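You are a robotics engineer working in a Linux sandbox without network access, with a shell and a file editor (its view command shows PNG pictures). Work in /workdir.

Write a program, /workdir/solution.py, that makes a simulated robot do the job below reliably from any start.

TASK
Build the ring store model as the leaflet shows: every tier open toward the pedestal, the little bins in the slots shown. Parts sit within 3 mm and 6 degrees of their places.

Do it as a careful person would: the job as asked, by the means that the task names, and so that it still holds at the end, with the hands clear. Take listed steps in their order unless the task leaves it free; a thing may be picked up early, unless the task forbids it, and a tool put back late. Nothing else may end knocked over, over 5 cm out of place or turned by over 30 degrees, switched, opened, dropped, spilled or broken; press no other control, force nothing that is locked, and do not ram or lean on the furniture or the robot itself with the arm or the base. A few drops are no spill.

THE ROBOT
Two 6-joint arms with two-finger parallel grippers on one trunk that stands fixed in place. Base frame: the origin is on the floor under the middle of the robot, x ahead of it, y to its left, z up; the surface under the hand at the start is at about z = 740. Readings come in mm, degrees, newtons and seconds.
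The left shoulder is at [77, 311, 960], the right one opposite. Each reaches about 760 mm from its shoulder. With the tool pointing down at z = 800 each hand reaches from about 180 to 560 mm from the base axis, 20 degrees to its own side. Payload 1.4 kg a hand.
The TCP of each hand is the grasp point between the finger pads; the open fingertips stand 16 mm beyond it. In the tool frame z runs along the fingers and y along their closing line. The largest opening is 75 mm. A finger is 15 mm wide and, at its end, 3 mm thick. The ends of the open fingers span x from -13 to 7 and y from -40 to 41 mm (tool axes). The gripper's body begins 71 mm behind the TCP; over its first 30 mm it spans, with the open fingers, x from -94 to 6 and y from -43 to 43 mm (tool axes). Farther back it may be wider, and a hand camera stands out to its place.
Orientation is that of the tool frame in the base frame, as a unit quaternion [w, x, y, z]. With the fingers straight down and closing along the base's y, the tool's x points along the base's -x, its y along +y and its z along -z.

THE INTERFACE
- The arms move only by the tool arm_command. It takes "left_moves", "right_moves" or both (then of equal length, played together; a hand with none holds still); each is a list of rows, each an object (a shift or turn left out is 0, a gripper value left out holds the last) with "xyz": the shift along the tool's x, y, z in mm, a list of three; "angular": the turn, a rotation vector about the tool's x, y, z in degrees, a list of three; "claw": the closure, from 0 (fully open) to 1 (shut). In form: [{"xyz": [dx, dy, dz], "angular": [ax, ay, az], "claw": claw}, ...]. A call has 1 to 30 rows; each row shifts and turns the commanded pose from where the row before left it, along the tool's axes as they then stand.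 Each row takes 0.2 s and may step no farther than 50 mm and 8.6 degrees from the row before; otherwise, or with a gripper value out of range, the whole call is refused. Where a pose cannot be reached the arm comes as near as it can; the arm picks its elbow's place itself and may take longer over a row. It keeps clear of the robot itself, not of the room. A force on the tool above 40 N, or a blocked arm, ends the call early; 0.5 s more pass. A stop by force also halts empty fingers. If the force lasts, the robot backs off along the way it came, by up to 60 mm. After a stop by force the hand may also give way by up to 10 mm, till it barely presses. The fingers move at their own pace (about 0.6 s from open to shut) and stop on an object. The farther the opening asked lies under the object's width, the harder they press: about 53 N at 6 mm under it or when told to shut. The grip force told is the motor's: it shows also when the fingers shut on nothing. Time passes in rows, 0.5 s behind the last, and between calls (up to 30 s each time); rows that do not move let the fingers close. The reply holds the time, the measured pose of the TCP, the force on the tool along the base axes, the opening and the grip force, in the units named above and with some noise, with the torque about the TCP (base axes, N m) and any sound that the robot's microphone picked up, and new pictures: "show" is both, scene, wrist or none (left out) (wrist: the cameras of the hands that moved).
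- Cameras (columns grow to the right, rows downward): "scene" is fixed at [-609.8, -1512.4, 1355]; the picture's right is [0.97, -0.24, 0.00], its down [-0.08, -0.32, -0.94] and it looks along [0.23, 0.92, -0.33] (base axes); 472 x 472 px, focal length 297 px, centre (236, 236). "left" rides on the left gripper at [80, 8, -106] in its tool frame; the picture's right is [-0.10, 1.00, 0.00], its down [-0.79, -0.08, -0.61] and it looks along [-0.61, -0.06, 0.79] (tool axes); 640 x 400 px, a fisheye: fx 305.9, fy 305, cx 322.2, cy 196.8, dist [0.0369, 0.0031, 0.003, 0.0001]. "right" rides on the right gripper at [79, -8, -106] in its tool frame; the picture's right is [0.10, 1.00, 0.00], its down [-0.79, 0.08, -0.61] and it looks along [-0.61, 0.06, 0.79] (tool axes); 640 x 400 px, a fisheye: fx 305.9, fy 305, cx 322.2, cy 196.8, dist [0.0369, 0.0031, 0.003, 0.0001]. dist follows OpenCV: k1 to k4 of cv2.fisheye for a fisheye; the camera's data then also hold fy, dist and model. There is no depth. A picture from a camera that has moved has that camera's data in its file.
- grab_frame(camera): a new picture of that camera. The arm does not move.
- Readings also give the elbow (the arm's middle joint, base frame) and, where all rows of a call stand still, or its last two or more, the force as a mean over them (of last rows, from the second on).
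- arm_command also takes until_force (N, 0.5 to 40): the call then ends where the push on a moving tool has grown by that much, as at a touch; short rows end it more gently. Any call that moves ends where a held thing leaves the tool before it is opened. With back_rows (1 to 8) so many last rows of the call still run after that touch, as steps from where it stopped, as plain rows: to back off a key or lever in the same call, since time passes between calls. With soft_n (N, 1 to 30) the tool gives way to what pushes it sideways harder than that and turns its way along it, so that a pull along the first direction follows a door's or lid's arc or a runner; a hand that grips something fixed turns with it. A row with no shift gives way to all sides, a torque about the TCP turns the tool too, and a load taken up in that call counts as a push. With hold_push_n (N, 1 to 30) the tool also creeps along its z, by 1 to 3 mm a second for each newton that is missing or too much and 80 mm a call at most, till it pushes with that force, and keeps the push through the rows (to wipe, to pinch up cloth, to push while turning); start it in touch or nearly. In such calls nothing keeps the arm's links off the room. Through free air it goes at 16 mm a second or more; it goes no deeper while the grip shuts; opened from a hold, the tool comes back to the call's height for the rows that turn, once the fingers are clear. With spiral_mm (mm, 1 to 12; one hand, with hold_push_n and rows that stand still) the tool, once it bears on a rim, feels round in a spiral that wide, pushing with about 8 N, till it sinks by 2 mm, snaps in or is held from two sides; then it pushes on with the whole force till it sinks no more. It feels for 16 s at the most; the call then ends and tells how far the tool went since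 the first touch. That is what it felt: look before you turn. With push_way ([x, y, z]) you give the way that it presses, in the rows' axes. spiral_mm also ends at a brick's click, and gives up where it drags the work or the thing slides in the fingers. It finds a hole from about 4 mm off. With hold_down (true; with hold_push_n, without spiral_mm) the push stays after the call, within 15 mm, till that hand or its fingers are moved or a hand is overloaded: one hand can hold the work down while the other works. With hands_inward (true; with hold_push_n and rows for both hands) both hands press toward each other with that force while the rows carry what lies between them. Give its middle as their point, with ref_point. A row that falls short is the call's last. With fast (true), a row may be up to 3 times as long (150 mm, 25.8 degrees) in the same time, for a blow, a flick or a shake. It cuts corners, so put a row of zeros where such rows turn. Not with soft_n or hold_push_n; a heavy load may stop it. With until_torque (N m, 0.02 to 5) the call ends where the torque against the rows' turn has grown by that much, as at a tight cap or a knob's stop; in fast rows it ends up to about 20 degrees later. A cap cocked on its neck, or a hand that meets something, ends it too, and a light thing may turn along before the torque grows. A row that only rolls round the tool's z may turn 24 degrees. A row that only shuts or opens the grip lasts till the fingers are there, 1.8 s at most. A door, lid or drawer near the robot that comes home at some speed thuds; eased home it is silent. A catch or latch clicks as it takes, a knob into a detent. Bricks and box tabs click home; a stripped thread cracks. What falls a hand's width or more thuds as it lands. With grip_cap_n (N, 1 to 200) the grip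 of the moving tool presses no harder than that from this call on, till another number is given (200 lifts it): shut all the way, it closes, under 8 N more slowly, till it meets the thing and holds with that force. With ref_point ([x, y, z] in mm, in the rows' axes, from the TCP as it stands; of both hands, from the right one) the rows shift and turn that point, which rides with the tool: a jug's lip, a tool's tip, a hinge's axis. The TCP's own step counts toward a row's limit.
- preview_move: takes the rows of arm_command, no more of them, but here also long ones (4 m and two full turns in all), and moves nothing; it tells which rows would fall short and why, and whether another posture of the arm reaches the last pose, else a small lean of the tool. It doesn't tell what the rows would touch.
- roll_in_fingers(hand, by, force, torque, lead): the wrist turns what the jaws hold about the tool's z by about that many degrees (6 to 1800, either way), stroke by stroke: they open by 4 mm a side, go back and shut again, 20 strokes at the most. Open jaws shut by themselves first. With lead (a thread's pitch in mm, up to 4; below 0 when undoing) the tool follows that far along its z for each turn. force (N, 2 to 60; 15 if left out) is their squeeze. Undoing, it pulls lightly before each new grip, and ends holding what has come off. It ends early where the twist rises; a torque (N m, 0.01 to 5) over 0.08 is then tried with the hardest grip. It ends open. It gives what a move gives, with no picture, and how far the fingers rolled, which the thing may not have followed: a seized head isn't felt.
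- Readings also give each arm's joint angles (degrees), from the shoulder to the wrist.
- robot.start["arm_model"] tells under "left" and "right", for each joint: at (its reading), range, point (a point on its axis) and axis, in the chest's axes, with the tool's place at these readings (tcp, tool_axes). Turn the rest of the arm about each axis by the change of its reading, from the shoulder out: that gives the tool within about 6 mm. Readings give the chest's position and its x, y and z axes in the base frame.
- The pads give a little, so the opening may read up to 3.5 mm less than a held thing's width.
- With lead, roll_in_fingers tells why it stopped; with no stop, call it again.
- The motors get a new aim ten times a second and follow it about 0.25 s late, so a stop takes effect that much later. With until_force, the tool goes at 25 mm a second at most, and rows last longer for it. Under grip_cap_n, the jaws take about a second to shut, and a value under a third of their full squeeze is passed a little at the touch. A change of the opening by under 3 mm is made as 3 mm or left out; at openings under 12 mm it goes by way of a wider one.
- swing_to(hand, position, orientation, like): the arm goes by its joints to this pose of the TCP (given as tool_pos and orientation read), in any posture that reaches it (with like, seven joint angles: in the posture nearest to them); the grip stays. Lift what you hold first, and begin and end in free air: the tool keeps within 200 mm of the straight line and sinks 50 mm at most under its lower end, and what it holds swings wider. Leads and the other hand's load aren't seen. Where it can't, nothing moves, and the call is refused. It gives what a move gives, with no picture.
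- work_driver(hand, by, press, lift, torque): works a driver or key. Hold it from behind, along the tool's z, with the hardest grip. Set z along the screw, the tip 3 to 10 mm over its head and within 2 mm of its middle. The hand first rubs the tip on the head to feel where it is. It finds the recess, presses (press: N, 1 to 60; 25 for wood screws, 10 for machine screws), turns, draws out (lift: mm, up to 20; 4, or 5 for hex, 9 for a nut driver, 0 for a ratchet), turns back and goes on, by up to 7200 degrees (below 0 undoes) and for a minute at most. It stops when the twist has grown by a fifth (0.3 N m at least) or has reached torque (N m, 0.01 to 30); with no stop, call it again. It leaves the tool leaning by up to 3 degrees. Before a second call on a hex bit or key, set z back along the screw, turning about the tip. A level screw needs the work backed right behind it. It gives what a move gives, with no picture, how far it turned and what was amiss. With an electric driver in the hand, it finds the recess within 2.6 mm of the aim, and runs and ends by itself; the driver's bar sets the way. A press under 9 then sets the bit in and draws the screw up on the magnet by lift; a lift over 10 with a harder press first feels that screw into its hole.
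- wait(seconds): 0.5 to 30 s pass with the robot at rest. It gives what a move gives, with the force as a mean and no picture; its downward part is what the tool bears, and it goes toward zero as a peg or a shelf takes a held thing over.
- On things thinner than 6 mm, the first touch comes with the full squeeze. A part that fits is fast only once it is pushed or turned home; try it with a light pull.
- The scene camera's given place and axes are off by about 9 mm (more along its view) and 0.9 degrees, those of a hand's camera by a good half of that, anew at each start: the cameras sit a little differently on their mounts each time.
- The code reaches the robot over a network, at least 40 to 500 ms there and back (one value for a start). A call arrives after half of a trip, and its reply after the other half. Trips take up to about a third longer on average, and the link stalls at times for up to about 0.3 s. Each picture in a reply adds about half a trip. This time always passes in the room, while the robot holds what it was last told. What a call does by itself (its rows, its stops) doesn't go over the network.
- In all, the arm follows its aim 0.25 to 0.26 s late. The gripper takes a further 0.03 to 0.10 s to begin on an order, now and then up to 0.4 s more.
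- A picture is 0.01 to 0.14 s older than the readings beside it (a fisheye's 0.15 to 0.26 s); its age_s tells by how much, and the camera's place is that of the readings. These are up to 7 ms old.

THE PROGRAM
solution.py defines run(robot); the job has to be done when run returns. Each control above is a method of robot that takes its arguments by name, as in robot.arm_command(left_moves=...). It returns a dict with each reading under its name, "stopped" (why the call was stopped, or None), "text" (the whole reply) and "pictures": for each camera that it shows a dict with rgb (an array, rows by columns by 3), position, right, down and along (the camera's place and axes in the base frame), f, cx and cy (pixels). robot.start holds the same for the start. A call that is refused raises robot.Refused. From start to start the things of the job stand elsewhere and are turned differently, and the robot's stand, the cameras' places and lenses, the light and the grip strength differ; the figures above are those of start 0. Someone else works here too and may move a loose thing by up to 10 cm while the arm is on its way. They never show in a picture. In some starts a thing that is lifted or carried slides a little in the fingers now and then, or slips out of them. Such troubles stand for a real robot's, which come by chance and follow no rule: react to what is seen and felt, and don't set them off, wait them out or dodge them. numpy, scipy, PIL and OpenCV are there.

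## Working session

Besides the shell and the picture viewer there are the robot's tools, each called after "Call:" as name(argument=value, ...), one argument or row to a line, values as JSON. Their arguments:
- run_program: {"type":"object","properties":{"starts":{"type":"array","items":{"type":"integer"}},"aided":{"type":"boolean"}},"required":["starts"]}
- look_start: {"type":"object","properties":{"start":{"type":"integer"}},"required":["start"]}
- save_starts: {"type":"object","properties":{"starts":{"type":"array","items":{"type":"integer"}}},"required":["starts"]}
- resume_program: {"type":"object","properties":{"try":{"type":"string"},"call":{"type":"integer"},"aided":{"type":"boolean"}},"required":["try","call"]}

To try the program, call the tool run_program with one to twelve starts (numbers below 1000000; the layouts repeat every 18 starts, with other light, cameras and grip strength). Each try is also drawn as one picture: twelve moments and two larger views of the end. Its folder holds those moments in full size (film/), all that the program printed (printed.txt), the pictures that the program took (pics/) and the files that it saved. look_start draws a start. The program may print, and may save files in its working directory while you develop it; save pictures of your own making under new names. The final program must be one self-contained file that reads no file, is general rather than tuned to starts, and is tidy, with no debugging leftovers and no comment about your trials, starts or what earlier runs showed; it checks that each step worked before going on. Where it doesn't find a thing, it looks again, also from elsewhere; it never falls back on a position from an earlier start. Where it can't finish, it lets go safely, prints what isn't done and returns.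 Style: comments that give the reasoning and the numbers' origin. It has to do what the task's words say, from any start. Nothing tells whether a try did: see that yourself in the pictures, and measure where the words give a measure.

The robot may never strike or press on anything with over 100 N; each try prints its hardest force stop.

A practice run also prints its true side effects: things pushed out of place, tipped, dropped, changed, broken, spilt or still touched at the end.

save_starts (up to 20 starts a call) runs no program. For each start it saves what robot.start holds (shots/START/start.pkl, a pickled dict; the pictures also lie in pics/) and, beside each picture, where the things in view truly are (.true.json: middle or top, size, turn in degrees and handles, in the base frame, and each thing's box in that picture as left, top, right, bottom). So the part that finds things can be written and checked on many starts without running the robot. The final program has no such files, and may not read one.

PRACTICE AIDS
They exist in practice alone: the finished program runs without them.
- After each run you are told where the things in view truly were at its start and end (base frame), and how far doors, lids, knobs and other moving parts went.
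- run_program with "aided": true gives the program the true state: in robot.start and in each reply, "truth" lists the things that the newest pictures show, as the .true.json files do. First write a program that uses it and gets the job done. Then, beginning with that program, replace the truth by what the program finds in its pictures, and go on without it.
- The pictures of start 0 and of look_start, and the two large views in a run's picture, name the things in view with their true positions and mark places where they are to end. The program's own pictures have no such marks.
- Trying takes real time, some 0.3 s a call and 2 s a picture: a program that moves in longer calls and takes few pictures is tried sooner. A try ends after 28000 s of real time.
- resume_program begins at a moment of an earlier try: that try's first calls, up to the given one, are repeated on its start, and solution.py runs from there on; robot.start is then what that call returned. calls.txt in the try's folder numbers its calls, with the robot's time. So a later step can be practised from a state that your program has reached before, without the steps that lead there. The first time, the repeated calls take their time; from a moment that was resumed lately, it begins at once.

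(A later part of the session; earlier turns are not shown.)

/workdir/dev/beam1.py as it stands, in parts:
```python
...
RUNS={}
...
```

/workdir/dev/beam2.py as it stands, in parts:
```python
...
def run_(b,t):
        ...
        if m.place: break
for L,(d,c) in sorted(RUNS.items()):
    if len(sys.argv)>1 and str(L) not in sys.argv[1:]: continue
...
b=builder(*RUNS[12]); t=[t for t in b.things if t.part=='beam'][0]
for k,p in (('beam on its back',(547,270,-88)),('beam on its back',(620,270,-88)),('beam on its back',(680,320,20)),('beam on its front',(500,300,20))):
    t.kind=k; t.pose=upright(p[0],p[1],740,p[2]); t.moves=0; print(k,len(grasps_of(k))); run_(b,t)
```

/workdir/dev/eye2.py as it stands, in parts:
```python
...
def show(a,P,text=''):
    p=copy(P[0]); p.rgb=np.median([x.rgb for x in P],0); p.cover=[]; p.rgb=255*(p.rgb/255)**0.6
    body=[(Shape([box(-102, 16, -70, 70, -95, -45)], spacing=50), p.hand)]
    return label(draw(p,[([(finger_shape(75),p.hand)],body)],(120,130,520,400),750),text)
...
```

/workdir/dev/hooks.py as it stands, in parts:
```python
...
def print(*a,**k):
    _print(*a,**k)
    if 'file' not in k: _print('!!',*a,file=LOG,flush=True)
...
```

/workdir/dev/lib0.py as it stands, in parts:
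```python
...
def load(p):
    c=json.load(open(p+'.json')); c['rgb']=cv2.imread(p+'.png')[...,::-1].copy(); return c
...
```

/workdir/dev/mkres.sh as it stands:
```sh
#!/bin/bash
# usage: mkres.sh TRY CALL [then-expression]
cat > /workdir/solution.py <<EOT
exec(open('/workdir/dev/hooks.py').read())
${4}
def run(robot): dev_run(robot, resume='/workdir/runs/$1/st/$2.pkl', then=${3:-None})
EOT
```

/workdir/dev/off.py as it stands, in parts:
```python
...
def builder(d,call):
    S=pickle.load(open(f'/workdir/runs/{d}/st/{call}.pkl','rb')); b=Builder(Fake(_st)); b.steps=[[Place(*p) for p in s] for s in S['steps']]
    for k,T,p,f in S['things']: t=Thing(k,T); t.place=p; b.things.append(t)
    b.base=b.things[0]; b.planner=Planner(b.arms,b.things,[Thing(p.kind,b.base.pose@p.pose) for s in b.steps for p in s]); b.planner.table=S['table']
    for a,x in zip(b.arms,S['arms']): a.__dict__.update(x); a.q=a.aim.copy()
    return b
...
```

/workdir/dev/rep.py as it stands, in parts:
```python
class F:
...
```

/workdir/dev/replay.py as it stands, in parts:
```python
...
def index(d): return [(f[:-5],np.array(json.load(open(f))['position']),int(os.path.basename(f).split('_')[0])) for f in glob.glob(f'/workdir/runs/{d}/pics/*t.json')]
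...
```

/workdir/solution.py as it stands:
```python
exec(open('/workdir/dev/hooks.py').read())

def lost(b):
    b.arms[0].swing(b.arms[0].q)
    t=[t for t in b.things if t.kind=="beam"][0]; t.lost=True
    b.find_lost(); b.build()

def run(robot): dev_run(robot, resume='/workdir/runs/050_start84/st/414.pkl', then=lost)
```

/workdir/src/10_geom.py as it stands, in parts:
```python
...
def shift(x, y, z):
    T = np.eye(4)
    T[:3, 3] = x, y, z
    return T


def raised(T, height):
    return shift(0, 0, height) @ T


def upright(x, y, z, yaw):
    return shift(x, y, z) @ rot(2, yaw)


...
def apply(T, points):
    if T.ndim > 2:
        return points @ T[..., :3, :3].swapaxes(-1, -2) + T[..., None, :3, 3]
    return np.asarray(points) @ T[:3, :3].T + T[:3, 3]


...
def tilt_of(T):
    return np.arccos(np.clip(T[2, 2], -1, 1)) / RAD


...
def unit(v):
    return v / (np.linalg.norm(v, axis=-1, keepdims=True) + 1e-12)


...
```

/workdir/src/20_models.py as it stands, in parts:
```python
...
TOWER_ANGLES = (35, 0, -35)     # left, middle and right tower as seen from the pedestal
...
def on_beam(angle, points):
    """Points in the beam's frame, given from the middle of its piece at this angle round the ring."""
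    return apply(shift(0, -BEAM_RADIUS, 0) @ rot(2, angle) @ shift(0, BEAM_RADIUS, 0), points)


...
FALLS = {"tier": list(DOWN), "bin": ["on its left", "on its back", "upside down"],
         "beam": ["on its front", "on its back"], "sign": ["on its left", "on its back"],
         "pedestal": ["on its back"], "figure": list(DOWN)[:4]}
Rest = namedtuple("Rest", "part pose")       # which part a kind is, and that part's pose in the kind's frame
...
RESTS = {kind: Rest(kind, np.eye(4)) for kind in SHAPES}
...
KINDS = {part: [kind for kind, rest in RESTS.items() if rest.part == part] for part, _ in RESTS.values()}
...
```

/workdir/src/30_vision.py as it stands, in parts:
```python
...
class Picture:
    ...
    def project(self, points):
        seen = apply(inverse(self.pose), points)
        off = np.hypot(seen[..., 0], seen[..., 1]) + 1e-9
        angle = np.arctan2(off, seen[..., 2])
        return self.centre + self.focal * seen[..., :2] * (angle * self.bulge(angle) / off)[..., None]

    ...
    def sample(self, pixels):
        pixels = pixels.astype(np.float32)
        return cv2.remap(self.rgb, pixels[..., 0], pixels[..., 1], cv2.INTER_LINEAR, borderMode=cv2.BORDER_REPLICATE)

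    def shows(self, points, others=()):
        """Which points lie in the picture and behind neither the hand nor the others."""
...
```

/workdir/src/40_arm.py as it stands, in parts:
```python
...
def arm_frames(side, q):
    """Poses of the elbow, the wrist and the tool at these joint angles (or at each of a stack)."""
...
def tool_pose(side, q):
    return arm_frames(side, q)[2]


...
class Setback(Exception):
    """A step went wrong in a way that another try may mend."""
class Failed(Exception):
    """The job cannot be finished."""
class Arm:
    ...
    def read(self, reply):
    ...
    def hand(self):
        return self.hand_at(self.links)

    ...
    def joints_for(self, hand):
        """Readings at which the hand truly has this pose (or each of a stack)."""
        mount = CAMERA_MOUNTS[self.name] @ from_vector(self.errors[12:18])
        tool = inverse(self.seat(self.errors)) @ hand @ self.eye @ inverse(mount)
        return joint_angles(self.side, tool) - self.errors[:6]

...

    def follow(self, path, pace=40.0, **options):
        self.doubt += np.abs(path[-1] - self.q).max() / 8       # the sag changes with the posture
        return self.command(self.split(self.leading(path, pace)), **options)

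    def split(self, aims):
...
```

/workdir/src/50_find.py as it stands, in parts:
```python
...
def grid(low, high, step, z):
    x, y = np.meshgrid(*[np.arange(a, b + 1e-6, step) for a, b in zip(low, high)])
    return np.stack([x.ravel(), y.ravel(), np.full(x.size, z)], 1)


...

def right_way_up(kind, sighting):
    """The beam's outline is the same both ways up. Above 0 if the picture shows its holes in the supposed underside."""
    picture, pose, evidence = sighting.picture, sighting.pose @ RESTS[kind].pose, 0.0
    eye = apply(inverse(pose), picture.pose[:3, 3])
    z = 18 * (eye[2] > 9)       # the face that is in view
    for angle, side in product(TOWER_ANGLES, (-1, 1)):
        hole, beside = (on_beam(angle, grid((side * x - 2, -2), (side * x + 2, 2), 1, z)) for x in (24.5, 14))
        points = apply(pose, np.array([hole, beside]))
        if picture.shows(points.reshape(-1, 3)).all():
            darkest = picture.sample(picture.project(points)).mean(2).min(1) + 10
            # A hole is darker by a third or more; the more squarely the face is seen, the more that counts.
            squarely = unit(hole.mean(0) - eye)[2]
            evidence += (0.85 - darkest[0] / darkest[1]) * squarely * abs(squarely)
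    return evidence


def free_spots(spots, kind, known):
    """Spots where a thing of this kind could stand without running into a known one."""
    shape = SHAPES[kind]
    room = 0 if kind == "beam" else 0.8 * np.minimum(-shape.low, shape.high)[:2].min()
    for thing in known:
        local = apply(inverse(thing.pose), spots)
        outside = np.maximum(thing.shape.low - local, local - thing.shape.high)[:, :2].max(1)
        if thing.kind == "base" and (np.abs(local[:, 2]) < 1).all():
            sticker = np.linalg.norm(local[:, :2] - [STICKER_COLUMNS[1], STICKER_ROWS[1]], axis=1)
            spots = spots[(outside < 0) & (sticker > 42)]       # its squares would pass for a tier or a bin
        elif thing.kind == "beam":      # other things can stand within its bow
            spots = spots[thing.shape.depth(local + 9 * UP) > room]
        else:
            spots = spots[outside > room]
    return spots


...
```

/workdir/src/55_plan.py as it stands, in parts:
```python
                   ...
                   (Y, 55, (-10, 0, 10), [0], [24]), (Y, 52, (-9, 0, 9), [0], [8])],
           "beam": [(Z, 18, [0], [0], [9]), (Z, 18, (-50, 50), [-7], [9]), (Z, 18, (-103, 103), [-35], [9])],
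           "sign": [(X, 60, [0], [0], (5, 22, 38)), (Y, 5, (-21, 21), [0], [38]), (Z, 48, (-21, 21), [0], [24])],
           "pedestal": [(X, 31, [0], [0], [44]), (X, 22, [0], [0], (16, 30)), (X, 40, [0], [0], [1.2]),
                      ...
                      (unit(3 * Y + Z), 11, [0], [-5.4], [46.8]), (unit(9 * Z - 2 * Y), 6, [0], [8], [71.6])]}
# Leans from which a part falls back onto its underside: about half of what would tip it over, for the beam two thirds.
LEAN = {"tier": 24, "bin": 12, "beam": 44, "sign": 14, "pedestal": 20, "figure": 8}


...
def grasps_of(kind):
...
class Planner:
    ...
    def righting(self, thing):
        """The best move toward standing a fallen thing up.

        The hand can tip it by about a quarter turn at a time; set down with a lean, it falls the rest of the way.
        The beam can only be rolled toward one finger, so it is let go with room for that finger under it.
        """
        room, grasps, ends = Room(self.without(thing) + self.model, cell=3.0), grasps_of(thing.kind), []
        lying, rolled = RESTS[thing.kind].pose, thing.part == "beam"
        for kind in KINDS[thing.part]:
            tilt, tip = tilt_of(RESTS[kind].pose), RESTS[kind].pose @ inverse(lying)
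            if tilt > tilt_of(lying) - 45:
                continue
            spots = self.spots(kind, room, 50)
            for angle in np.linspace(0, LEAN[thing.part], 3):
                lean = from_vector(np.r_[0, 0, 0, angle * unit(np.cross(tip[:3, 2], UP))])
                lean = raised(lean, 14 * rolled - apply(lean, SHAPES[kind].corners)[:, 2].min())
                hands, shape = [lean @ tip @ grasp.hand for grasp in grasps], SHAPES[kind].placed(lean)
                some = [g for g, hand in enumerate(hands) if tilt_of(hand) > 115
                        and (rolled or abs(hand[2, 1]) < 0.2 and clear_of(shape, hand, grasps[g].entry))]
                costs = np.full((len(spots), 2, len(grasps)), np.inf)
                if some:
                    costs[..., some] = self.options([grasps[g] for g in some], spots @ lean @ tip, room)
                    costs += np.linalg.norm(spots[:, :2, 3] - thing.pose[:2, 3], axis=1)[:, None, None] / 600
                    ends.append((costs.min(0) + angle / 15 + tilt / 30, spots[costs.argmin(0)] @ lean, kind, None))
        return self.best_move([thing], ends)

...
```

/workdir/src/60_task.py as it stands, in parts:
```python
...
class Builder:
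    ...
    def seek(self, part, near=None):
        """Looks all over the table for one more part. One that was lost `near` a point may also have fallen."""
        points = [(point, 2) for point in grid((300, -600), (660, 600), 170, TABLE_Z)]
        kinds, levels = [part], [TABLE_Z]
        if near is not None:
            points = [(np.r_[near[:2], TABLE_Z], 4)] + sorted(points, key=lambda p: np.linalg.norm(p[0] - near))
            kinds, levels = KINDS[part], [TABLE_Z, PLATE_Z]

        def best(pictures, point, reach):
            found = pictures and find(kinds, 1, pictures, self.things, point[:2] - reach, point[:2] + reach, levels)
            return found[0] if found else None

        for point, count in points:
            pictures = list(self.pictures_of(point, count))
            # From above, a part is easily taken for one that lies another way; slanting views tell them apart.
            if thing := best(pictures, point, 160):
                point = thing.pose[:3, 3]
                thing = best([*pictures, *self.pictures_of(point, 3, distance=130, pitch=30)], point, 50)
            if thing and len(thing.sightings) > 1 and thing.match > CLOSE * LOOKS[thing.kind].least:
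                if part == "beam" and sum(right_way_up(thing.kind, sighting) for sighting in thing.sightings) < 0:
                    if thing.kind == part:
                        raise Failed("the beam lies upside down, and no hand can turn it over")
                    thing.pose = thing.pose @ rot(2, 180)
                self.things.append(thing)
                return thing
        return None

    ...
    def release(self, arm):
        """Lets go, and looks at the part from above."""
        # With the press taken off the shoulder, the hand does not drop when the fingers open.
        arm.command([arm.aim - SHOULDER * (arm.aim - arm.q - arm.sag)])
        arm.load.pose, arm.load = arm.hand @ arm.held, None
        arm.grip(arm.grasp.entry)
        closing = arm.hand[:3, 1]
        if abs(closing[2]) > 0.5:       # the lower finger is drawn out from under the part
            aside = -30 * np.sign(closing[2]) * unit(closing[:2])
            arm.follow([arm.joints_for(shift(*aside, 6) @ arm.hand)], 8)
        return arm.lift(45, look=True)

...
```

```bash
cd /workdir && cat > /tmp/e.py <<'EOF'
exec(open('/workdir/dev/rep.py').read())
rep=F('src/20_models.py')
rep('''"beam": ["on its front", "on its back"], "sign": ["on its left", "on its back"],
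         "pedestal"''','''"beam": ["on its front", "on its back", "upside down"], "sign": ["on its left", "on its back"],
         "pedestal"''')
rep=F('src/50_find.py')
rep('''room = 0 if kind == "beam" else''','''room = 0 if kind in KINDS["beam"] else''')
rep('''elif thing.kind == "beam":      # other''','''elif thing.part == "beam":      # other''')
rep('''def right_way_up(kind, sighting):
    """The beam's outline is the same both ways up. Above 0 if the picture shows its holes in the supposed underside."""
    picture, pose, evidence = sighting.picture, sighting.pose @ RESTS[kind].pose, 0.0
    eye = apply(inverse(pose), picture.pose[:3, 3])
    z = 18 * (eye[2] > 9)       # the face that is in view
    for angle, side in product(TOWER_ANGLES, (-1, 1)):
        hole, beside = (on_beam(angle, grid((side * x - 2, -2), (side * x + 2, 2), 1, z)) for x in (24.5, 14))
        points = apply(pose, np.array([hole, beside]))
        if picture.shows(points.reshape(-1, 3)).all():
            darkest = picture.sample(picture.project(points)).mean(2).min(1) + 10
            # A hole is darker by a third or more; the more squarely the face is seen, the more that counts.
            squarely = unit(hole.mean(0) - eye)[2]
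            evidence += (0.85 - darkest[0] / darkest[1]) * squarely * abs(squarely)
    return evidence
''','''def tell_underside(beam):
    """The beam's outline is the same both ways up, so its kind and pose are corrected by where its holes show."""
    evidence = 0.0
    for sighting, angle, side in product(beam.sightings, TOWER_ANGLES, (-1, 1)):
        picture, pose = sighting.picture, sighting.pose @ RESTS[beam.kind].pose
        eye = apply(inverse(pose), picture.pose[:3, 3])
        z = 18 * (eye[2] > 9)       # the face that is in view
        hole, beside = (on_beam(angle, grid((side * x - 2, -2), (side * x + 2, 2), 1, z)) for x in (24.5, 14))
        points = apply(pose, np.array([hole, beside]))
        if picture.shows(points.reshape(-1, 3)).all():
            darkest = picture.sample(picture.project(points)).mean(2).min(1) + 10
            # A hole is darker by a third or more; the more squarely the face is seen, the more that counts.
            squarely = unit(hole.mean(0) - eye)[2]
            evidence += (0.85 - darkest[0] / darkest[1]) * squarely * abs(squarely)
    if evidence < 0:
        pose = beam.pose @ RESTS[beam.kind].pose @ shift(0, 0, 18) @ rot(1, 180)
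        beam.kind = min(KINDS["beam"], key=lambda kind: tilt_of(pose @ inverse(RESTS[kind].pose)))
        beam.pose = pose @ inverse(RESTS[beam.kind].pose)
''')
rep=F('src/55_plan.py')
rep('''           "beam": [(Z, 18, [0], [0], [9]), (Z, 18, (-50, 50), [-7], [9]), (Z, 18, (-103, 103), [-35], [9])],
''','''           "beam": [(line, width, *on_beam(angle, [[x, 0, 9]]).T)
                    for angle, x in ((-35, 10), (-17.5, 0), (0, 0), (17.5, 0), (35, -10))
                    for line, width in ((Z, 18), (rot(2, angle)[:3, 1], 9))],
''')
rep('''# Leans from which a part falls back onto its underside: about half of what would tip it over, for the beam two thirds.
LEAN = {"tier": 24, "bin": 12, "beam": 44, "sign": 14, "pedestal": 20, "figure": 8}
''','''# Leans from which a part falls back to rest: about half of what would tip it over, for the upright beam two thirds.
LEAN = {"tier": 24, "bin": 12, "beam": 44, "sign": 14, "pedestal": 20, "figure": 8,
        "beam on its back": 12, "beam on its front": 8}
''')
rep('''        The beam can only be rolled toward one finger, so it is let go with room for that finger under it.
''','''        The beam can only be rolled toward one finger; to come upright, it is let go with room for that finger under it.
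''')
rep('''np.linspace(0, LEAN[thing.part], 3)''','''np.linspace(0, LEAN.get(kind, LEAN[thing.part]), 3)''')
rep('''raised(lean, 14 * rolled - apply''','''raised(lean, 14 * (kind == "beam") - apply''')
rep=F('src/60_task.py')
rep('''                if part == "beam" and sum(right_way_up(thing.kind, sighting) for sighting in thing.sightings) < 0:
                    if thing.kind == part:
                        raise Failed("the beam lies upside down, and no hand can turn it over")
                    thing.pose = thing.pose @ rot(2, 180)
''','''                if part == "beam":
                    tell_underside(thing)
''')
rep('''        closing = arm.hand[:3, 1]
        if abs(closing[2]) > 0.5:       # the lower finger is drawn out from under the part
            aside = -30 * np.sign(closing[2]) * unit(closing[:2])
            arm.follow([arm.joints_for(shift(*aside, 6) @ arm.hand)], 8)
''','''        if abs(arm.hand[2, 1]) > 0.5:       # the lower finger has to be drawn out from under the part
            arm.follow([arm.joints_for(arm.hand @ shift(0, 0, -35))], 8)
''')
rep=F('src/40_arm.py')
rep('''    def follow(self, path, pace=40.0, **options):
''','''    def follow(self, path, pace=40.0, **options):
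        if not np.isfinite(path).all():
            raise Setback(f"the {self.name} arm does not reach there")
''')
EOF
python /tmp/e.py && cat dev/beam1.py && cat > dev/beam3.py <<'EOF'
src=open('/workdir/dev/beam2.py').read(); exec(src[:src.index('for L,(d,c)')])
b=builder(*RUNS[12]); t=[t for t in b.things if t.part=='beam'][0]
for k,p in (('beam upside down',(644,280,-98)),('beam upside down',(500,300,20)),('beam upside down',(560,250,80)),('beam on its back',(547,270,-88)),('beam on its front',(500,300,20))):
    t.kind=k; t.pose=upright(p[0],p[1],740,p[2]); t.moves=0; print(k,len(grasps_of(k))); run_(b,t)
EOF
python dev/beam3.py
```

```text
exec(open('/workdir/dev/off.py').read())
import re
RUNS={}
for d in sorted(glob.glob('/workdir/runs/04[679]_*')+glob.glob('/workdir/runs/050_*')):
    m=re.search(r'== call (\d+) real \d+ beam',open(d+'/log.txt').read())
    RUNS[int(d.split('start')[1])%18]=(d.split('/')[-1],int(m[1]))
if __name__=='__main__':
  for L,(d,c) in sorted(RUNS.items()):
    b=builder(d,c); t=[t for t in b.things if t.part=='beam'][0]; G=grasps_of('beam'); goal=b.base.pose@b.steps[6][0].pose
    mid=np.array([abs(g.hand[0,3]+g.hand[0,2]*13)<8 for g in G]); skew=np.array([not np.allclose(g.hand,g.pick) for g in G])
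    pitch=np.array([np.arcsin(-g.hand[2,0])/RAD for g in G])
    end=b.planner.options(G,goal[None],Room.about(b.things,goal))[0]; pk=b.planner.picks(t)
    def best(c,m):
        c=np.where(m,c,np.inf); return ' '.join(f"{'LR'[a]}{c[a].min():.1f}p{pitch[c[a].argmin()]:.0f}" if c[a].min()<np.inf else '-' for a in (0,1))
    print(L,d[4:],to_vector(t.pose)[[0,1,5]].round(),to_vector(goal)[[0,1,5]].round(),'| goal',best(end,mid&~skew&(pitch>5)),'| pick',best(pk,mid&~skew),'| skew',best(pk,mid&skew),'| off',best(pk,~mid),'| both',best(pk+end,mid&(pitch>5)))
beam upside down 202
    upside down [644. 280. -98.] Lw9y-180p38S cost 14.9 -> [ 470.  320. -150.] [z51 s44] 3s
    upside down [ 470.  320. -150.] Lw9y35p-30 cost 8.8 -> [480. 310. -90.] [z125 s44] 3s
    on its back [480. 310. -90.] Lw18y-180p0 cost 5.1 -> [480. 310. -99.] [z64 s44] 3s
    [ 480.  310. -105.] Lw9y-180p0 cost 8.6 -> [350. 140. 165.] [z51 s44] 2s
    [350. 140. 165.] Rw9y0p-30 cost 5.3 -> beam [z226 s0] 2s
beam upside down 202
    upside down [500. 300.  20.] Lw9y-35p45 cost 9.8 -> [480. 310.   0.] [z125 s44] 2s
    on its back [480. 310.   0.] Lw18y0p0 cost 5.1 -> [480. 310. -85.] [z89 s44] 2s
    [480. 310. -90.] Lw9y-180p0 cost 8.1 -> [350. 140. 165.] [z51 s44] 2s
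    [350. 140. 165.] Rw9y0p-30 cost 5.3 -> beam [z226 s0] 2s
beam upside down 202
    upside down [560. 250.  80.] Lw9y35p-30 cost 8.8 -> [ 580.  260. -164.] [z250 s44] 3s
    on its back [ 580.  260. -165.] Lw18y-180p20 cost 6.1 -> [580. 260. 154.] [z125 s44] 2s
    [580. 260. 165.] Lw9y162p10 cost 8.8 -> [350. 140. 165.] [z128 s44] 2s
    [350. 140. 165.] Rw9y0p-30 cost 5.3 -> beam [z226 s0] 2s
beam on its back 152
    on its back [547. 270. -88.] Lw18y-180p0 cost 5.2 -> [ 530.  260. -154.] [z64 s44] 2s
    [ 530.  260. -165.] Lw9y-180p10 cost 7.9 -> [350. 140. 165.] [z55 s44] 2s
    [350. 140. 165.] Rw9y0p-30 cost 5.3 -> beam [z226 s0] 2s
beam on its front 190
    on its front [500. 300.  20.] Lw18y0p20 cost 3.1 -> [480. 310.   0.] [z90 s44] 3s
    [480. 310.   0.] Lw9y0p0 cost 9.2 -> [ 380.  260. -105.] [z55 s44] 2s
    [ 380.  260. -105.] Rw9y-180p45 cost 7.1 -> beam [z181 s0] 2s
```

```bash
cd /workdir && wc -l runs/051_start84/calls.txt; tail -24 runs/051_start84/calls.txt | cut -c1-60 | tr '\n' ';'; dev/mkres.sh 050_start84 414 lost '
def lost(b):
    for a in b.arms: a.swing(a.q)
    t=[t for t in b.things if t.kind=="beam"][0]; t.lost=True
    b.find_lost(); b.build()
'
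```

```text
435 runs/051_start84/calls.txt
412 1445.5 s arm_command;413 1447.0 s arm_command;414 1450.1 s arm_command;415 1458.6 s arm_command;416 1468.0 s arm_command;417 1471.9 s arm_command;418 1475.0 s arm_command;419 1478.1 s arm_command;420 1480.6 s arm_command;421 1482.7 s arm_command;422 1484.2 s arm_command;423 1486.4 s arm_command;424 1487.3 s swing_to;425 1488.9 s arm_command;426 1490.4 s arm_command;427 1497.2 s arm_command;428 1503.7 s arm_command;429 1510.6 s arm_command;430 1512.7 s arm_command;431 1518.6 s arm_command;432 1524.7 s arm_command;433 1531.2 s arm_command;434 1538.0 s arm_command;435 1540.1 s arm_command;
```

Call:
resume_program(
  try="051_start84",
  call=426,
)

```text
start 84: the program ran to its end; ended at 3741 s after 762 calls; force stops 0; side effects: none; picture: runs/053_start84/film.png
truly, at the start (base frame, mm): model base middle [471.0, -53.0, 751.0], turned -89.0 degrees; rack tier middle [277.0, 136.0, 762.0], turned -35.0 degrees; rack tier middle [280.0, 261.0, 762.0], turned -128.0 degrees; rack tier middle [277.0, 382.0, 762.0], turned -26.0 degrees; model bin middle [318.0, -350.0, 755.0], turned -1.0 degrees; model bin middle [531.0, -517.0, 755.0], turned 39.0 degrees; rack tier middle [392.0, 142.0, 762.0], turned -100.0 degrees; rack tier middle [392.0, 244.0, 762.0], turned -132.0 degrees; rack tier middle [427.0, 334.0, 762.0], turned -81.0 degrees; model bin middle [277.0, -255.0, 755.0], turned 74.0 degrees; model bin middle [421.0, -251.0, 755.0], turned 50.0 degrees; rack tier middle [479.0, 165.0, 762.0], turned -95.0 degrees; rack tier middle [370.0, 457.0, 762.0], turned 12.0 degrees; rack tier middle [735.0, 240.0, 762.0], turned -105.0 degrees; model bin middle [281.0, -15.0, 755.0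], turned -93.0 degrees; model bin middle [446.0, -447.0, 755.0], turned -115.0 degrees
truly, at the end (base frame, mm): model base middle [470.0, -52.0, 751.0], turned -89.0 degrees; rack tier middle [515.0, -132.0, 776.0], turned -124.0 degrees; rack tier middle [516.0, -131.0, 854.0], turned -124.0 degrees; rack tier middle [539.0, -50.0, 815.0], turned -89.0 degrees; model bin middle [537.0, -50.0, 811.0], turned 91.0 degrees; model bin middle [514.0, -129.0, 850.0], turned 56.0 degrees; rack tier middle [513.0, 30.0, 776.0], turned -54.0 degrees; rack tier middle [515.0, -132.0, 815.0], turned -124.0 degrees; rack tier middle [512.0, 30.0, 854.0], turned -54.0 degrees; model bin middle [537.0, -48.0, 850.0], turned -89.0 degrees; model bin middle [513.0, -130.0, 772.0], turned 57.0 degrees; rack tier middle [539.0, -51.0, 776.0], turned -89.0 degrees; rack tier middle [540.0, -50.0, 854.0], turned -89.0 degrees; model bin middle [509.0, 30.0, 850.0], turned -54.0 degrees; model bin middle [514.0, -130.0, 811.0], turned -123.0 degrees; curved tie beam middle [540.0, -50.0, 880.0], turned -89.0 degrees
Setback: the beam does not go home.
Setback: the beam does not go home.
Setback: the right arm fell short: a pose was out of reach.
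Setback: the beam does not show in the fingers.
calls 1176 MB 361 real 2443 missing []
```

```bash
cd /workdir; grep -v ' rel ' runs/053_start84/log.txt | cut -c1-200; grep ' rel ' runs/053_start84/log.txt | head -50 | cut -c1-160
```

```text
   cand beam [575. 239. 740. -71.] 0.76 n4 1s
   cand beam [ 527.   62.  754. -139.] 0.24 n2 0s
   cand beam on its front [543. 224. 740. 112.] 0.23 n4 1s
   cand beam upside down [555. 235. 740. 110.] 0.76 n4 1s
   cand beam [574. 240. 740. -71.] 0.71 n4 1s
   cand beam on its front [540. 209. 740. -74.] 0.15 n4 0s
   cand beam upside down [553. 233. 740. 109.] 0.73 n4 1s
 seek beam 425 -> ('beam', array([574., 241., 740., -71.]), 0.73)
== call 425 real 40 beam [574. 241. -71.] Lw9y-180p0 cost 7.6 -> [350. 140. 165.] 
  sight 0.82 moved [ 2.6 -1.8  1.6 -0. ]
  sight 0.76 moved [ 1.1 -0.3  0.7 -0.2]
  grip 0 8.4 43.3
  grip 27 27.4 0.1
  sight 0.83 moved [ 0.8 -0.5  1.1  0.3]
== call 438 real 60 beam [345. 142. 165.] Rw9y0p-30 cost 5.2 -> beam 
  sight 0.80 moved [-0.2 -1.   0.9 -0.1]
  sight 0.65 moved [0.2 0.9 1.2 0.2]
  grip 0 10.6 24.3
!! Setback: the beam does not go home.
  grip 27 26.9 0.0
  sight 0.71 moved [ 1.2 -3.   3.8 -1.1]
== call 779 real 1227 beam [ 347. -282.  -61.] Rw9y0p-30 cost 6.0 -> beam 
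  sight 0.75 moved [-0.1 -0.3  0.3  0.1]
  sight 0.74 moved [-0.2 -0.7 -0.  -0.2]
  grip 0 9.8 36.1
!! Setback: the beam does not go home.
  grip 27 26.9 0.0
  sight 0.82 moved [-0.7 -5.6 -0.5 -2.5]
== call 1051 real 2164 beam [383. 147. 163.] Lw9y-180p0 cost 7.4 -> [350. 140. 165.] 
  sight 0.86 moved [ 2.7 -2.2  1.8  0.1]
  sight 0.82 moved [ 0.2  1.5  0.2 -0.2]
  grip 0 8.1 40.1
  grip 27 27.1 0.1
  sight 0.85 moved [ 0.3 -0.1  1.   0.1]
== call 1064 real 2185 beam [346. 141. 165.] Rw9y0p-30 cost 5.0 -> beam 
  sight 0.81 moved [-5.2  0.2 -0.7 -0.1]
  sight 0.69 moved [2.1 0.6 1.4 0.1]
  grip 0 10.3 22.5
    call 1074 ["right hand out of reach, approached as far as the arm can: row 13 (row 13: the arm can't take that pose from this posture; short by 14.0 mm and 7.0 degrees)"]
!! Setback: the right arm fell short: a pose was out of reach.
  grip 27 27.1 0.1
  sight 0.85 moved [-4.3  1.9  0.4  0.6]
== call 1084 real 2226 beam [358. 146. 166.] Rw9y0p-30 cost 6.7 -> beam 
  sight 0.83 moved [-1.8 -0.1  0.3 -0.2]
  sight 0.68 moved [ 2.5 -0.7  2.3  0.3]
  grip 0 10.4 22.7
!! Setback: the beam does not show in the fingers.
  grip 27 27.3 0.2
  sight 0.73 moved [-1.5 -2.9  2.6  0.7]
== call 1100 real 2260 beam [ 351. -281.  -60.] Rw9y-180p50S cost 7.6 -> beam 
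  sight 0.79 moved [ 0.9 -0.2 -1.5 -0.3]
  sight 0.78 moved [ 0.2  1.1 -0.3  0.3]
  grip 0 8.5 22.7
  grip 53 52.9 0.0
  sits True [1.7 1.5 0.5] [ 1.  -0.3  0.6  0.4] site 0.62
== call 1129 real 2331 sign [ 268. -451.   92.] Rw5y-180p20 cost 0.8 -> sign 
  sight 0.76 moved [-0.6  1.7  1.8  0. ]
  sight 0.87 moved [ 0.5 -0.1  0.6 -0.1]
  grip 0 4.5 18.7
  grip 25 24.5 0.1
  sits True [1.2 0.3 0.5] [-1.  -0.4  0.1 -0.3] site 0.56
== call 1144 real 2368 pedestal [ 492. -327.   -1.] Rw31y0p10 cost 0.0 -> pedestal 
  sight 0.67 moved [-0.9 -0.7 -1.7 -0. ]
  sight 0.66 moved [-0.5  1.1  2.  -0. ]
  grip 0 30.0 15.9
  grip 51 51.0 0.0
  sits True [ 0.4 -0.2  0.5] [ 0.2  0.3 -0.3 -0. ] site 0.60
== call 1163 real 2409 figure [ 277. -145.  -78.] Rw18y90p0 cost 0.1 -> figure 
  sight 0.66 moved [-0.3  0.1  2.  -0. ]
  sight 0.66 moved [-0.9 -0.6  0.5  0.5]
  grip 0 17.6 14.4
  grip 38 37.6 0.2
  sits True [0.7 0.1 0.5] [ 0.5 -0.2  0.1 -0.4] site 0.63
!! calls 1176 MB 361 real 2443 missing []
  448 rel [ 8.2  7.3 57.8  3.4  1.8  0.9] site [-1.1  2.9  1.6] 0.51 load 0.62 [-0.5 -6.9  1.6] f [0. 0. 2.]
  455 rel [-1.   3.8 15.9  1.5 -0.2  0.3] site [-0.9  0.9  0.6] 0.55 load 0.65 [ 1.   0.1 -0.3] f [-1. -2.  3.]
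  459 rel [-0.1  2.5 15.7  1.2  0.3 -0. ] site [-1.3  0.4  1.6] 0.54 load 0.66 [ 0.  -0.3 -0. ] f [ 3. -1.  5.]
  460 rel [-0.1  2.8 15.9  1.2  0.1 -0.2] site [-1.3  0.8  1.8] 0.53 load 0.67 [ 0.   0.1 -0.2] f [-6. -3.  7.]
  463 rel [-0.5  1.5 17.   1.3  0.2 -0.1] site [-1.2  0.1  0.4] 0.54 load 0.64 [-0.2 -0.  -0.1] f [-3. -0.  4.]
  464 rel [-0.5  1.8 17.8  1.3 -0.2 -0.1] site [-1.6  0.9  0.9] 0.54 load 0.62 [ 0.6 -0.6 -0.3] f [-3. -1.  7.]
  465 rel [-0.8  2.2 16.3  1.1 -0.4 -0.2] site [-1.3  0.7  2.1] 0.54 load 0.68 [ 0.1 -0.1 -0.3] f [-7. -2.  8.]
  477 rel [ 1.6  0.7 10.8  0.8 -0.5 -0. ] site [0.  0.3 0.8] 0.52 load 0.66 [-0.2  0.7 -0.5] f [ 3. -1.  6.]
  478 rel [ 1.3  0.9  9.9  0.6 -0.7 -0. ] site [-0.1  0.1  1.7] 0.52 load 0.62 [ 0.1  0.4 -0.2] f [-12.  -4.   5.]
  479 rel [ 1.3  0.8 10.   0.5 -1.  -0.1] site [-0.1  0.6  1.8] 0.53 load 0.64 [ 0.   0.2 -0.2] f [-1. -2.  9.]
  491 rel [ 0.2  2.1 16.3  0.7 -1.  -0. ] site [0.2 0.6 2.3] 0.52 load 0.64 [ 0.4 -0.6 -1.3] f [6. 1. 7.]
  502 rel [-0.8  3.4 15.1  0.2 -2.5 -0.1] site [0.6 2.5 3.5] 0.53 load 0.68 [-0.7  0.4 -3.1] f [ 8.  0. 11.]
  503 rel [-1.   3.5 15.1 -0.5 -3.  -0.3] site [0.1 2.  4. ] 0.54 load 0.70 [ 0.1  0.3 -0.5] f [-4. -3. 12.]
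  515 rel [-3.9  3.2 18.2  3.9  2.1  0. ] site [-1.6  3.1  4.2] 0.52 load 0.65 [-2.7  3.3  0.8] f [ 5. -1. 15.]
  526 rel [ 1.1  1.  13.9  0.9 -1.9 -1.5] site [0.7 3.3 3. ] 0.52 load 0.67 [ 0.4 -0.4 -2.6] f [ 6. -4. 12.]
  537 rel [ 2.3 -0.2  9.7  1.3 -0.8 -0.6] site [0.3 3.4 3.6] 0.51 load 0.68 [-1.4  1.9 -0.7] f [ 6. -2. 14.]
  546 rel [-0.7  0.8 13.7  0.8 -0.8 -0.4] site [0.8 3.7 4.8] 0.51 load 0.71 [-0.4  1.7 -0.9] f [ 1. -3. 14.]
  547 rel [-0.9  1.3 13.6  0.4 -1.8 -0.8] site [0.5 3.9 5.4] 0.50 load 0.70 [ 0.2  0.2 -1. ] f [-5. -4. 16.]
  559 rel [-0.1  5.5 16.4  2.2  1.9  0.2] site [0.1 4.6 5.8] 0.52 load 0.73 [-0.7  0.5  0.7] f [ 6. -3. 16.]
  570 rel [ 1.3 -0.6  7.1  0.2 -0.8  0.1] site [1.1 3.3 5.2] 0.51 load 0.71 [-0.2  0.4 -0.1] f [ 3. -2. 14.]
  578 rel [ 1.4  2.7 13.7  0.6 -0.5 -0.4] site [0.9 3.8 4.9] 0.52 load 0.70 [ 0.1  0.3 -0.4] f [ 7. -2. 15.]
  579 rel [ 1.4 -0.3  8.  -1.1 -0.5 -0.9] site [1.1 3.7 4.4] 0.55 load 0.73 [-0.1 -0.   0. ] f [-1. -3. 16.]
  580 rel [ 1.4 -0.4  7.9 -1.4 -0.5 -1.1] site [1.  3.6 4.6] 0.54 load 0.72 [-0.1  0.   0. ] f [-6. -4. 16.]
  589 rel [-1.8  1.2 15.2  1.2  0.5  0. ] site [1.7 4.2 4.8] 0.54 load 0.73 [-0.3  0.5  0.2] f [ 4. -4. 16.]
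  590 rel [-2.4  1.8 14.7  1.   0.7 -0.2] site [1.3 4.3 5.7] 0.53 load 0.73 [0.  0.2 0.1] f [-2. -4. 19.]
  598 rel [ 1.2 -0.5  8.2  0.   0.2 -0.4] site [0.3 2.7 4.1] 0.53 load 0.71 [-0.2  0.2 -0.1] f [ 2. -3. 13.]
  609 rel [ 0.9 -0.8  6.9  0.9  0.  -0.1] site [0.3 2.7 3.9] 0.55 load 0.72 [-0.5  0.7  0. ] f [ 7. -2. 12.]
  610 rel [ 0.8 -0.8  6.9  0.8 -0.1 -0.3] site [0.2 2.7 4.5] 0.54 load 0.73 [ 0.2 -0.1 -0.1] f [-1. -4. 12.]
  611 rel [ 0.7 -0.7  6.7  0.8 -0.1 -0.3] site [0.3 2.8 4.6] 0.54 load 0.72 [-0.1  0.2 -0. ] f [-4. -3. 13.]
  623 rel [-0.5  3.5 11.4  0.6 -0.2 -0.9] site [-0.9  1.6  2.8] 0.52 load 0.71 [-0.3  0.3  0.2] f [ 9. -0.  6.]
  631 rel [-0.1  3.3 11.6  0.4  0.  -0.6] site [-1.1  1.3  2.6] 0.52 load 0.71 [ 0.   0.1 -0.1] f [ 9. -0.  7.]
  639 rel [-1.4  2.8 12.6  1.1  0.5  0. ] site [-1.3  0.9  2.2] 0.52 load 0.71 [-0.1  0.2  0.2] f [-9. -3.  1.]
  640 rel [-1.6  3.1 12.4  1.   0.6 -0.1] site [-1.3  1.4  3. ] 0.53 load 0.70 [0.  0.  0.1] f [-3. -2.  6.]
  644 rel [-0.8  0.4 16.3  1.7  0.3  0.2] site [-1.4  0.6  1.8] 0.52 load 0.71 [-0.1 -0.1 -0.1] f [ 1. -1.  2.]
  645 rel [-1.1  0.7 11.4  0.7  0.1  0. ] site [-1.3  0.7  2.8] 0.53 load 0.71 [0.1 0.1 0. ] f [-11.  -2.   4.]
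  646 rel [-0.8  1.  11.6  0.7  0.  -0.2] site [-1.2  1.   3.3] 0.51 load 0.72 [ 0.1 -0.3 -0.1] f [-6. -1.  6.]
  653 rel [ 0.8  1.2 11.2  0.7  0.3  0.2] site [-0.7  0.4  1.7] 0.50 load 0.70 [-0.2  0.4  0.1] f [-9. -2. -0.]
  654 rel [ 1.  -0.3  5.9 -0.3  0.3  0.1] site [-1.1  0.9  2.3] 0.52 load 0.72 [-0.1  0.   0.2] f [-0. -2.  6.]
  655 rel [ 1.1 -0.1  5.9 -0.3  0.2 -0.1] site [-1.4  1.1  2.6] 0.52 load 0.72 [ 0.  -0.  -0.1] f [-2. -1.  5.]
  660 rel [-2.3  1.6 11.6  1.   0.2  0.1] site [-0.5  1.1  1.8] 0.52 load 0.71 [-0.   0.1 -0. ] f [-11.  -2.  -1.]
  661 rel [-2.2  1.8 11.3  0.5 -0.4 -0. ] site [-0.6  1.6  3. ] 0.50 load 0.71 [ 0.3 -0.3 -0.4] f [-12.  -2.   2.]
  668 rel [-0.1  1.  14.6  1.3  0.8  0.1] site [-0.3  1.5  2.3] 0.51 load 0.69 [-0.2  0.3  0.4] f [ 2. -1.  1.]
  669 rel [ 0.4 -0.7  6.5  0.2  0.5  0.1] site [-0.3  1.3  2.6] 0.52 load 0.70 [-0.1  0.2  0. ] f [-9. -1.  2.]
  670 rel [ 0.5 -0.4  6.2  0.   0.4 -0.1] site [-0.4  1.3  3.1] 0.53 load 0.70 [0. 0. 0.] f [-11.  -3.   4.]
  675 rel [ 0.8  2.9 11.1  1.  -0.1 -0.2] site [-0.8  1.4  2.3] 0.51 load 0.69 [-0.   0.  -0.1] f [ 1. -1.  3.]
  676 rel [ 0.8  3.  10.7  0.7 -0.3 -0.3] site [-0.6  1.6  3.1] 0.51 load 0.70 [ 0.1 -0.3 -0.1] f [-12.  -2.   2.]
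  683 rel [-2.2  1.  13.8  1.4  0.8  0.1] site [-0.4  1.5  2.2] 0.53 load 0.71 [-0.2  0.4  0.4] f [ 2. -0.  3.]
  684 rel [-2.2  1.2 11.9  1.   0.5 -0.1] site [-0.5  1.9  3.1] 0.52 load 0.71 [ 0.1 -0.1 -0.2] f [-6. -2.  4.]
  687 rel [ 1.9  1.7 15.7  1.3  0.5 -0.2] site [-0.1  1.6  1.9] 0.51 load 0.70 [-0.2  0.1  0.2] f [-1. -1.  2.]
  688 rel [ 1.3  0.1  5.2 -0.1  0.1 -0.2] site [-0.2  1.6  2.8] 0.52 load 0.70 [-0.   0.1 -0. ] f [-7. -2.  3.]
```

```bash
cd /workdir && cat > /tmp/t.py <<'EOF'
exec(open('/workdir/dev/dev.py').read())
np.set_printoptions(linewidth=200,suppress=True,precision=1)
T=pickle.load(open('runs/053_start84/trace.pkl','rb'))
for e in T:
    if 455<=e['call']<=466 or 652<=e['call']<=655:
        s=-1; print(e['call'],e['by'],len(e['aims']),'q',e['q'],'lag',e['aims'][-1]-e['q'],'tcp',tool_pose(s,e['q'])[:3,3],'aim',tool_pose(s,e['aims'][-1])[:3,3],e['f'], 'wrist',arm_frames(s,e['q'])[1][:3,3])
R=pickle.load(open('runs/053_start84/rec.pkl','rb'))
print([(r['call'],r['given']) for r in R if r['call'] in (448,459,460,464)])
EOF
python /tmp/t.py; ls runs/053_start84/m; ls runs/053_start84/film
```

```text
455 line_up 1 q [ 15.4  59.5  43.   65.6  63.8 107. ] lag [ 0.4  1.   0.7 -1.   0.5  0.5] tcp [565.1 -45.6 901.6] aim [564.1 -42.9 888.3] [-1.2 -1.7  3.3] wrist [ 541.8 -167.3 1099.2]
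456 run_in 13 q [ 15.4  58.4  45.4  64.4  63.3 107.8] lag [ 0.2  1.3  0.5 -1.   0.5 -0. ] tcp [562.4 -45.  901.8] aim [561.9 -43.9 886.7] [ 2.9 -0.5  5.9] wrist [ 539.2 -167.8 1098.4]
457 run_in 14 q [ 15.1  58.3  45.8  64.4  63.3 107.1] lag [ 0.5  1.5  0.1 -1.   0.5  0.5] tcp [562.  -48.  900.5] aim [562.1 -44.6 886.1] [ 0.  -1.3  3.8] wrist [ 539.6 -170.4 1097.4]
458 run_in 13 q [ 15.3  58.6  45.   64.5  63.4 107.2] lag [ 0.4  1.4  0.7 -1.1  0.4  0.4] tcp [563.3 -46.3 901.9] aim [562.4 -44.  885.9] [ 2.2 -0.1  5. ] wrist [ 539.9 -168.9 1098.6]
459 line_up 1 q [ 15.3  58.6  45.   64.5  63.4 107.2] lag [ 0.4  1.4  0.7 -1.1  0.4  0.4] tcp [563.4 -46.3 901.9] aim [562.4 -44.  885.9] [ 2.8 -0.8  5. ] wrist [ 539.9 -168.9 1098.6]
460 go_on 7 q [ 15.3  58.7  45.1  64.3  63.4 107.3] lag [ 0.4  3.3  0.6 -1.   0.4  0.3] tcp [563.6 -46.4 900.3] aim [559.5 -44.8 866.8] [-5.9 -3.1  7. ] wrist [ 540.2 -168.9 1097.1]
461 follow 4 q [ 15.3  58.4  44.9  64.5  63.5 107.5] lag [ 0.4 -2.2  0.8 -1.2  0.3  0.1] tcp [564.  -46.4 904. ] aim [566.  -43.  921.2] [6.9 0.9 0.3] wrist [ 539.4 -169.  1100.7]
462 run_in 12 q [ 15.3  58.2  45.7  64.2  63.2 107.2] lag [ 0.4  1.3  0.8 -1.4  0.4  0.4] tcp [562.2 -45.8 902.2] aim [561.7 -43.3 886.2] [-2.  -1.4  2.6] wrist [ 539.  -168.8 1098.6]
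463 line_up 1 q [ 15.3  58.2  45.6  64.2  63.2 107.2] lag [ 0.4  1.3  0.9 -1.4  0.4  0.4] tcp [562.3 -45.8 902.1] aim [561.7 -43.3 886.2] [-2.6 -0.3  4.1] wrist [ 539.1 -168.8 1098.4]
464 go_on 7 q [ 15.3  58.5  45.6  64.   63.2 107.3] lag [ 0.4  3.3  0.9 -1.2  0.4  0.3] tcp [562.8 -45.6 900.2] aim [558.6 -44.2 865.7] [-3.  -1.2  7.4] wrist [ 539.6 -168.6 1096.6]
465 go_on 2 q [ 15.3  58.5  45.7  63.9  63.2 107.4] lag [ 0.4  3.8  0.8 -1.2  0.4  0.2] tcp [562.8 -45.7 899.3] aim [557.6 -44.4 859.9] [-6.7 -2.3  7.6] wrist [ 539.7 -168.6 1095.8]
466 follow 4 q [ 15.3  57.7  46.3  63.5  63.3 107.6] lag [ 0.4 -1.8  0.2 -0.8  0.3  0. ] tcp [562.9 -45.8 903.7] aim [565.2 -42.3 919.4] [ 6.5  0.7 -0.6] wrist [ 537.8 -169.  1099.8]
652 run_in 13 q [ 12.7  58.1  49.3  60.2  52.6 102.6] lag [ 0.6 -0.3  2.1 -2.1  0.5  1.2] tcp [560.8 -48.5 909.8] aim [559.1 -44.6 901.7] [-8.4 -2.4  0.7] wrist [ 543.7 -190.9 1083.6]
653 line_up 1 q [ 12.7  58.1  49.3  60.2  52.6 102.6] lag [ 0.6 -0.3  2.1 -2.1  0.5  1.2] tcp [560.8 -48.5 909.7] aim [559.1 -44.6 901.7] [-9.3 -1.6 -0.4] wrist [ 543.7 -190.9 1083.5]
654 go_on 5 q [ 12.8  58.8  49.1  60.5  52.7 102.7] lag [ 0.5  0.6  2.4 -2.3  0.4  1. ] tcp [560.1 -48.5 903.8] aim [557.3 -45.  887. ] [-0.4 -1.7  5.5] wrist [ 545.2 -190.2 1078.4]
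655 go_on 2 q [ 12.8  58.9  49.1  60.4  52.7 102.9] lag [ 0.5  1.2  2.3 -2.2  0.4  0.9] tcp [560.4 -48.3 903.5] aim [556.4 -45.2 881.2] [-1.6 -0.9  5.2] wrist [ 545.2 -190.  1078.1]
[(448, [547.1, -40.0, 1078.0]), (448, [547.1, -40.0, 1078.0]), (459, [546.4, -27.5, 1034.1]), (459, [546.4, -27.5, 1034.1]), (460, [546.8, -27.7, 1032.6]), (460, [546.8, -27.7, 1032.6]), (464, [545.6, -27.0, 1032.7]), (464, [545.6, -27.0, 1032.7])]
000.jpg
1051.jpg
1064.jpg
1084.jpg
1100.jpg
1129.jpg
1144.jpg
1163.jpg
425.jpg
438.jpg
779.jpg
00_1447s.png
01_1607s.png
02_1693s.png
03_1879s.png
04_2083s.png
05_2312s.png
06_2434s.png
07_2700s.png
08_2994s.png
09_3320s.png
10_3495s.png
11_3741s.png
```

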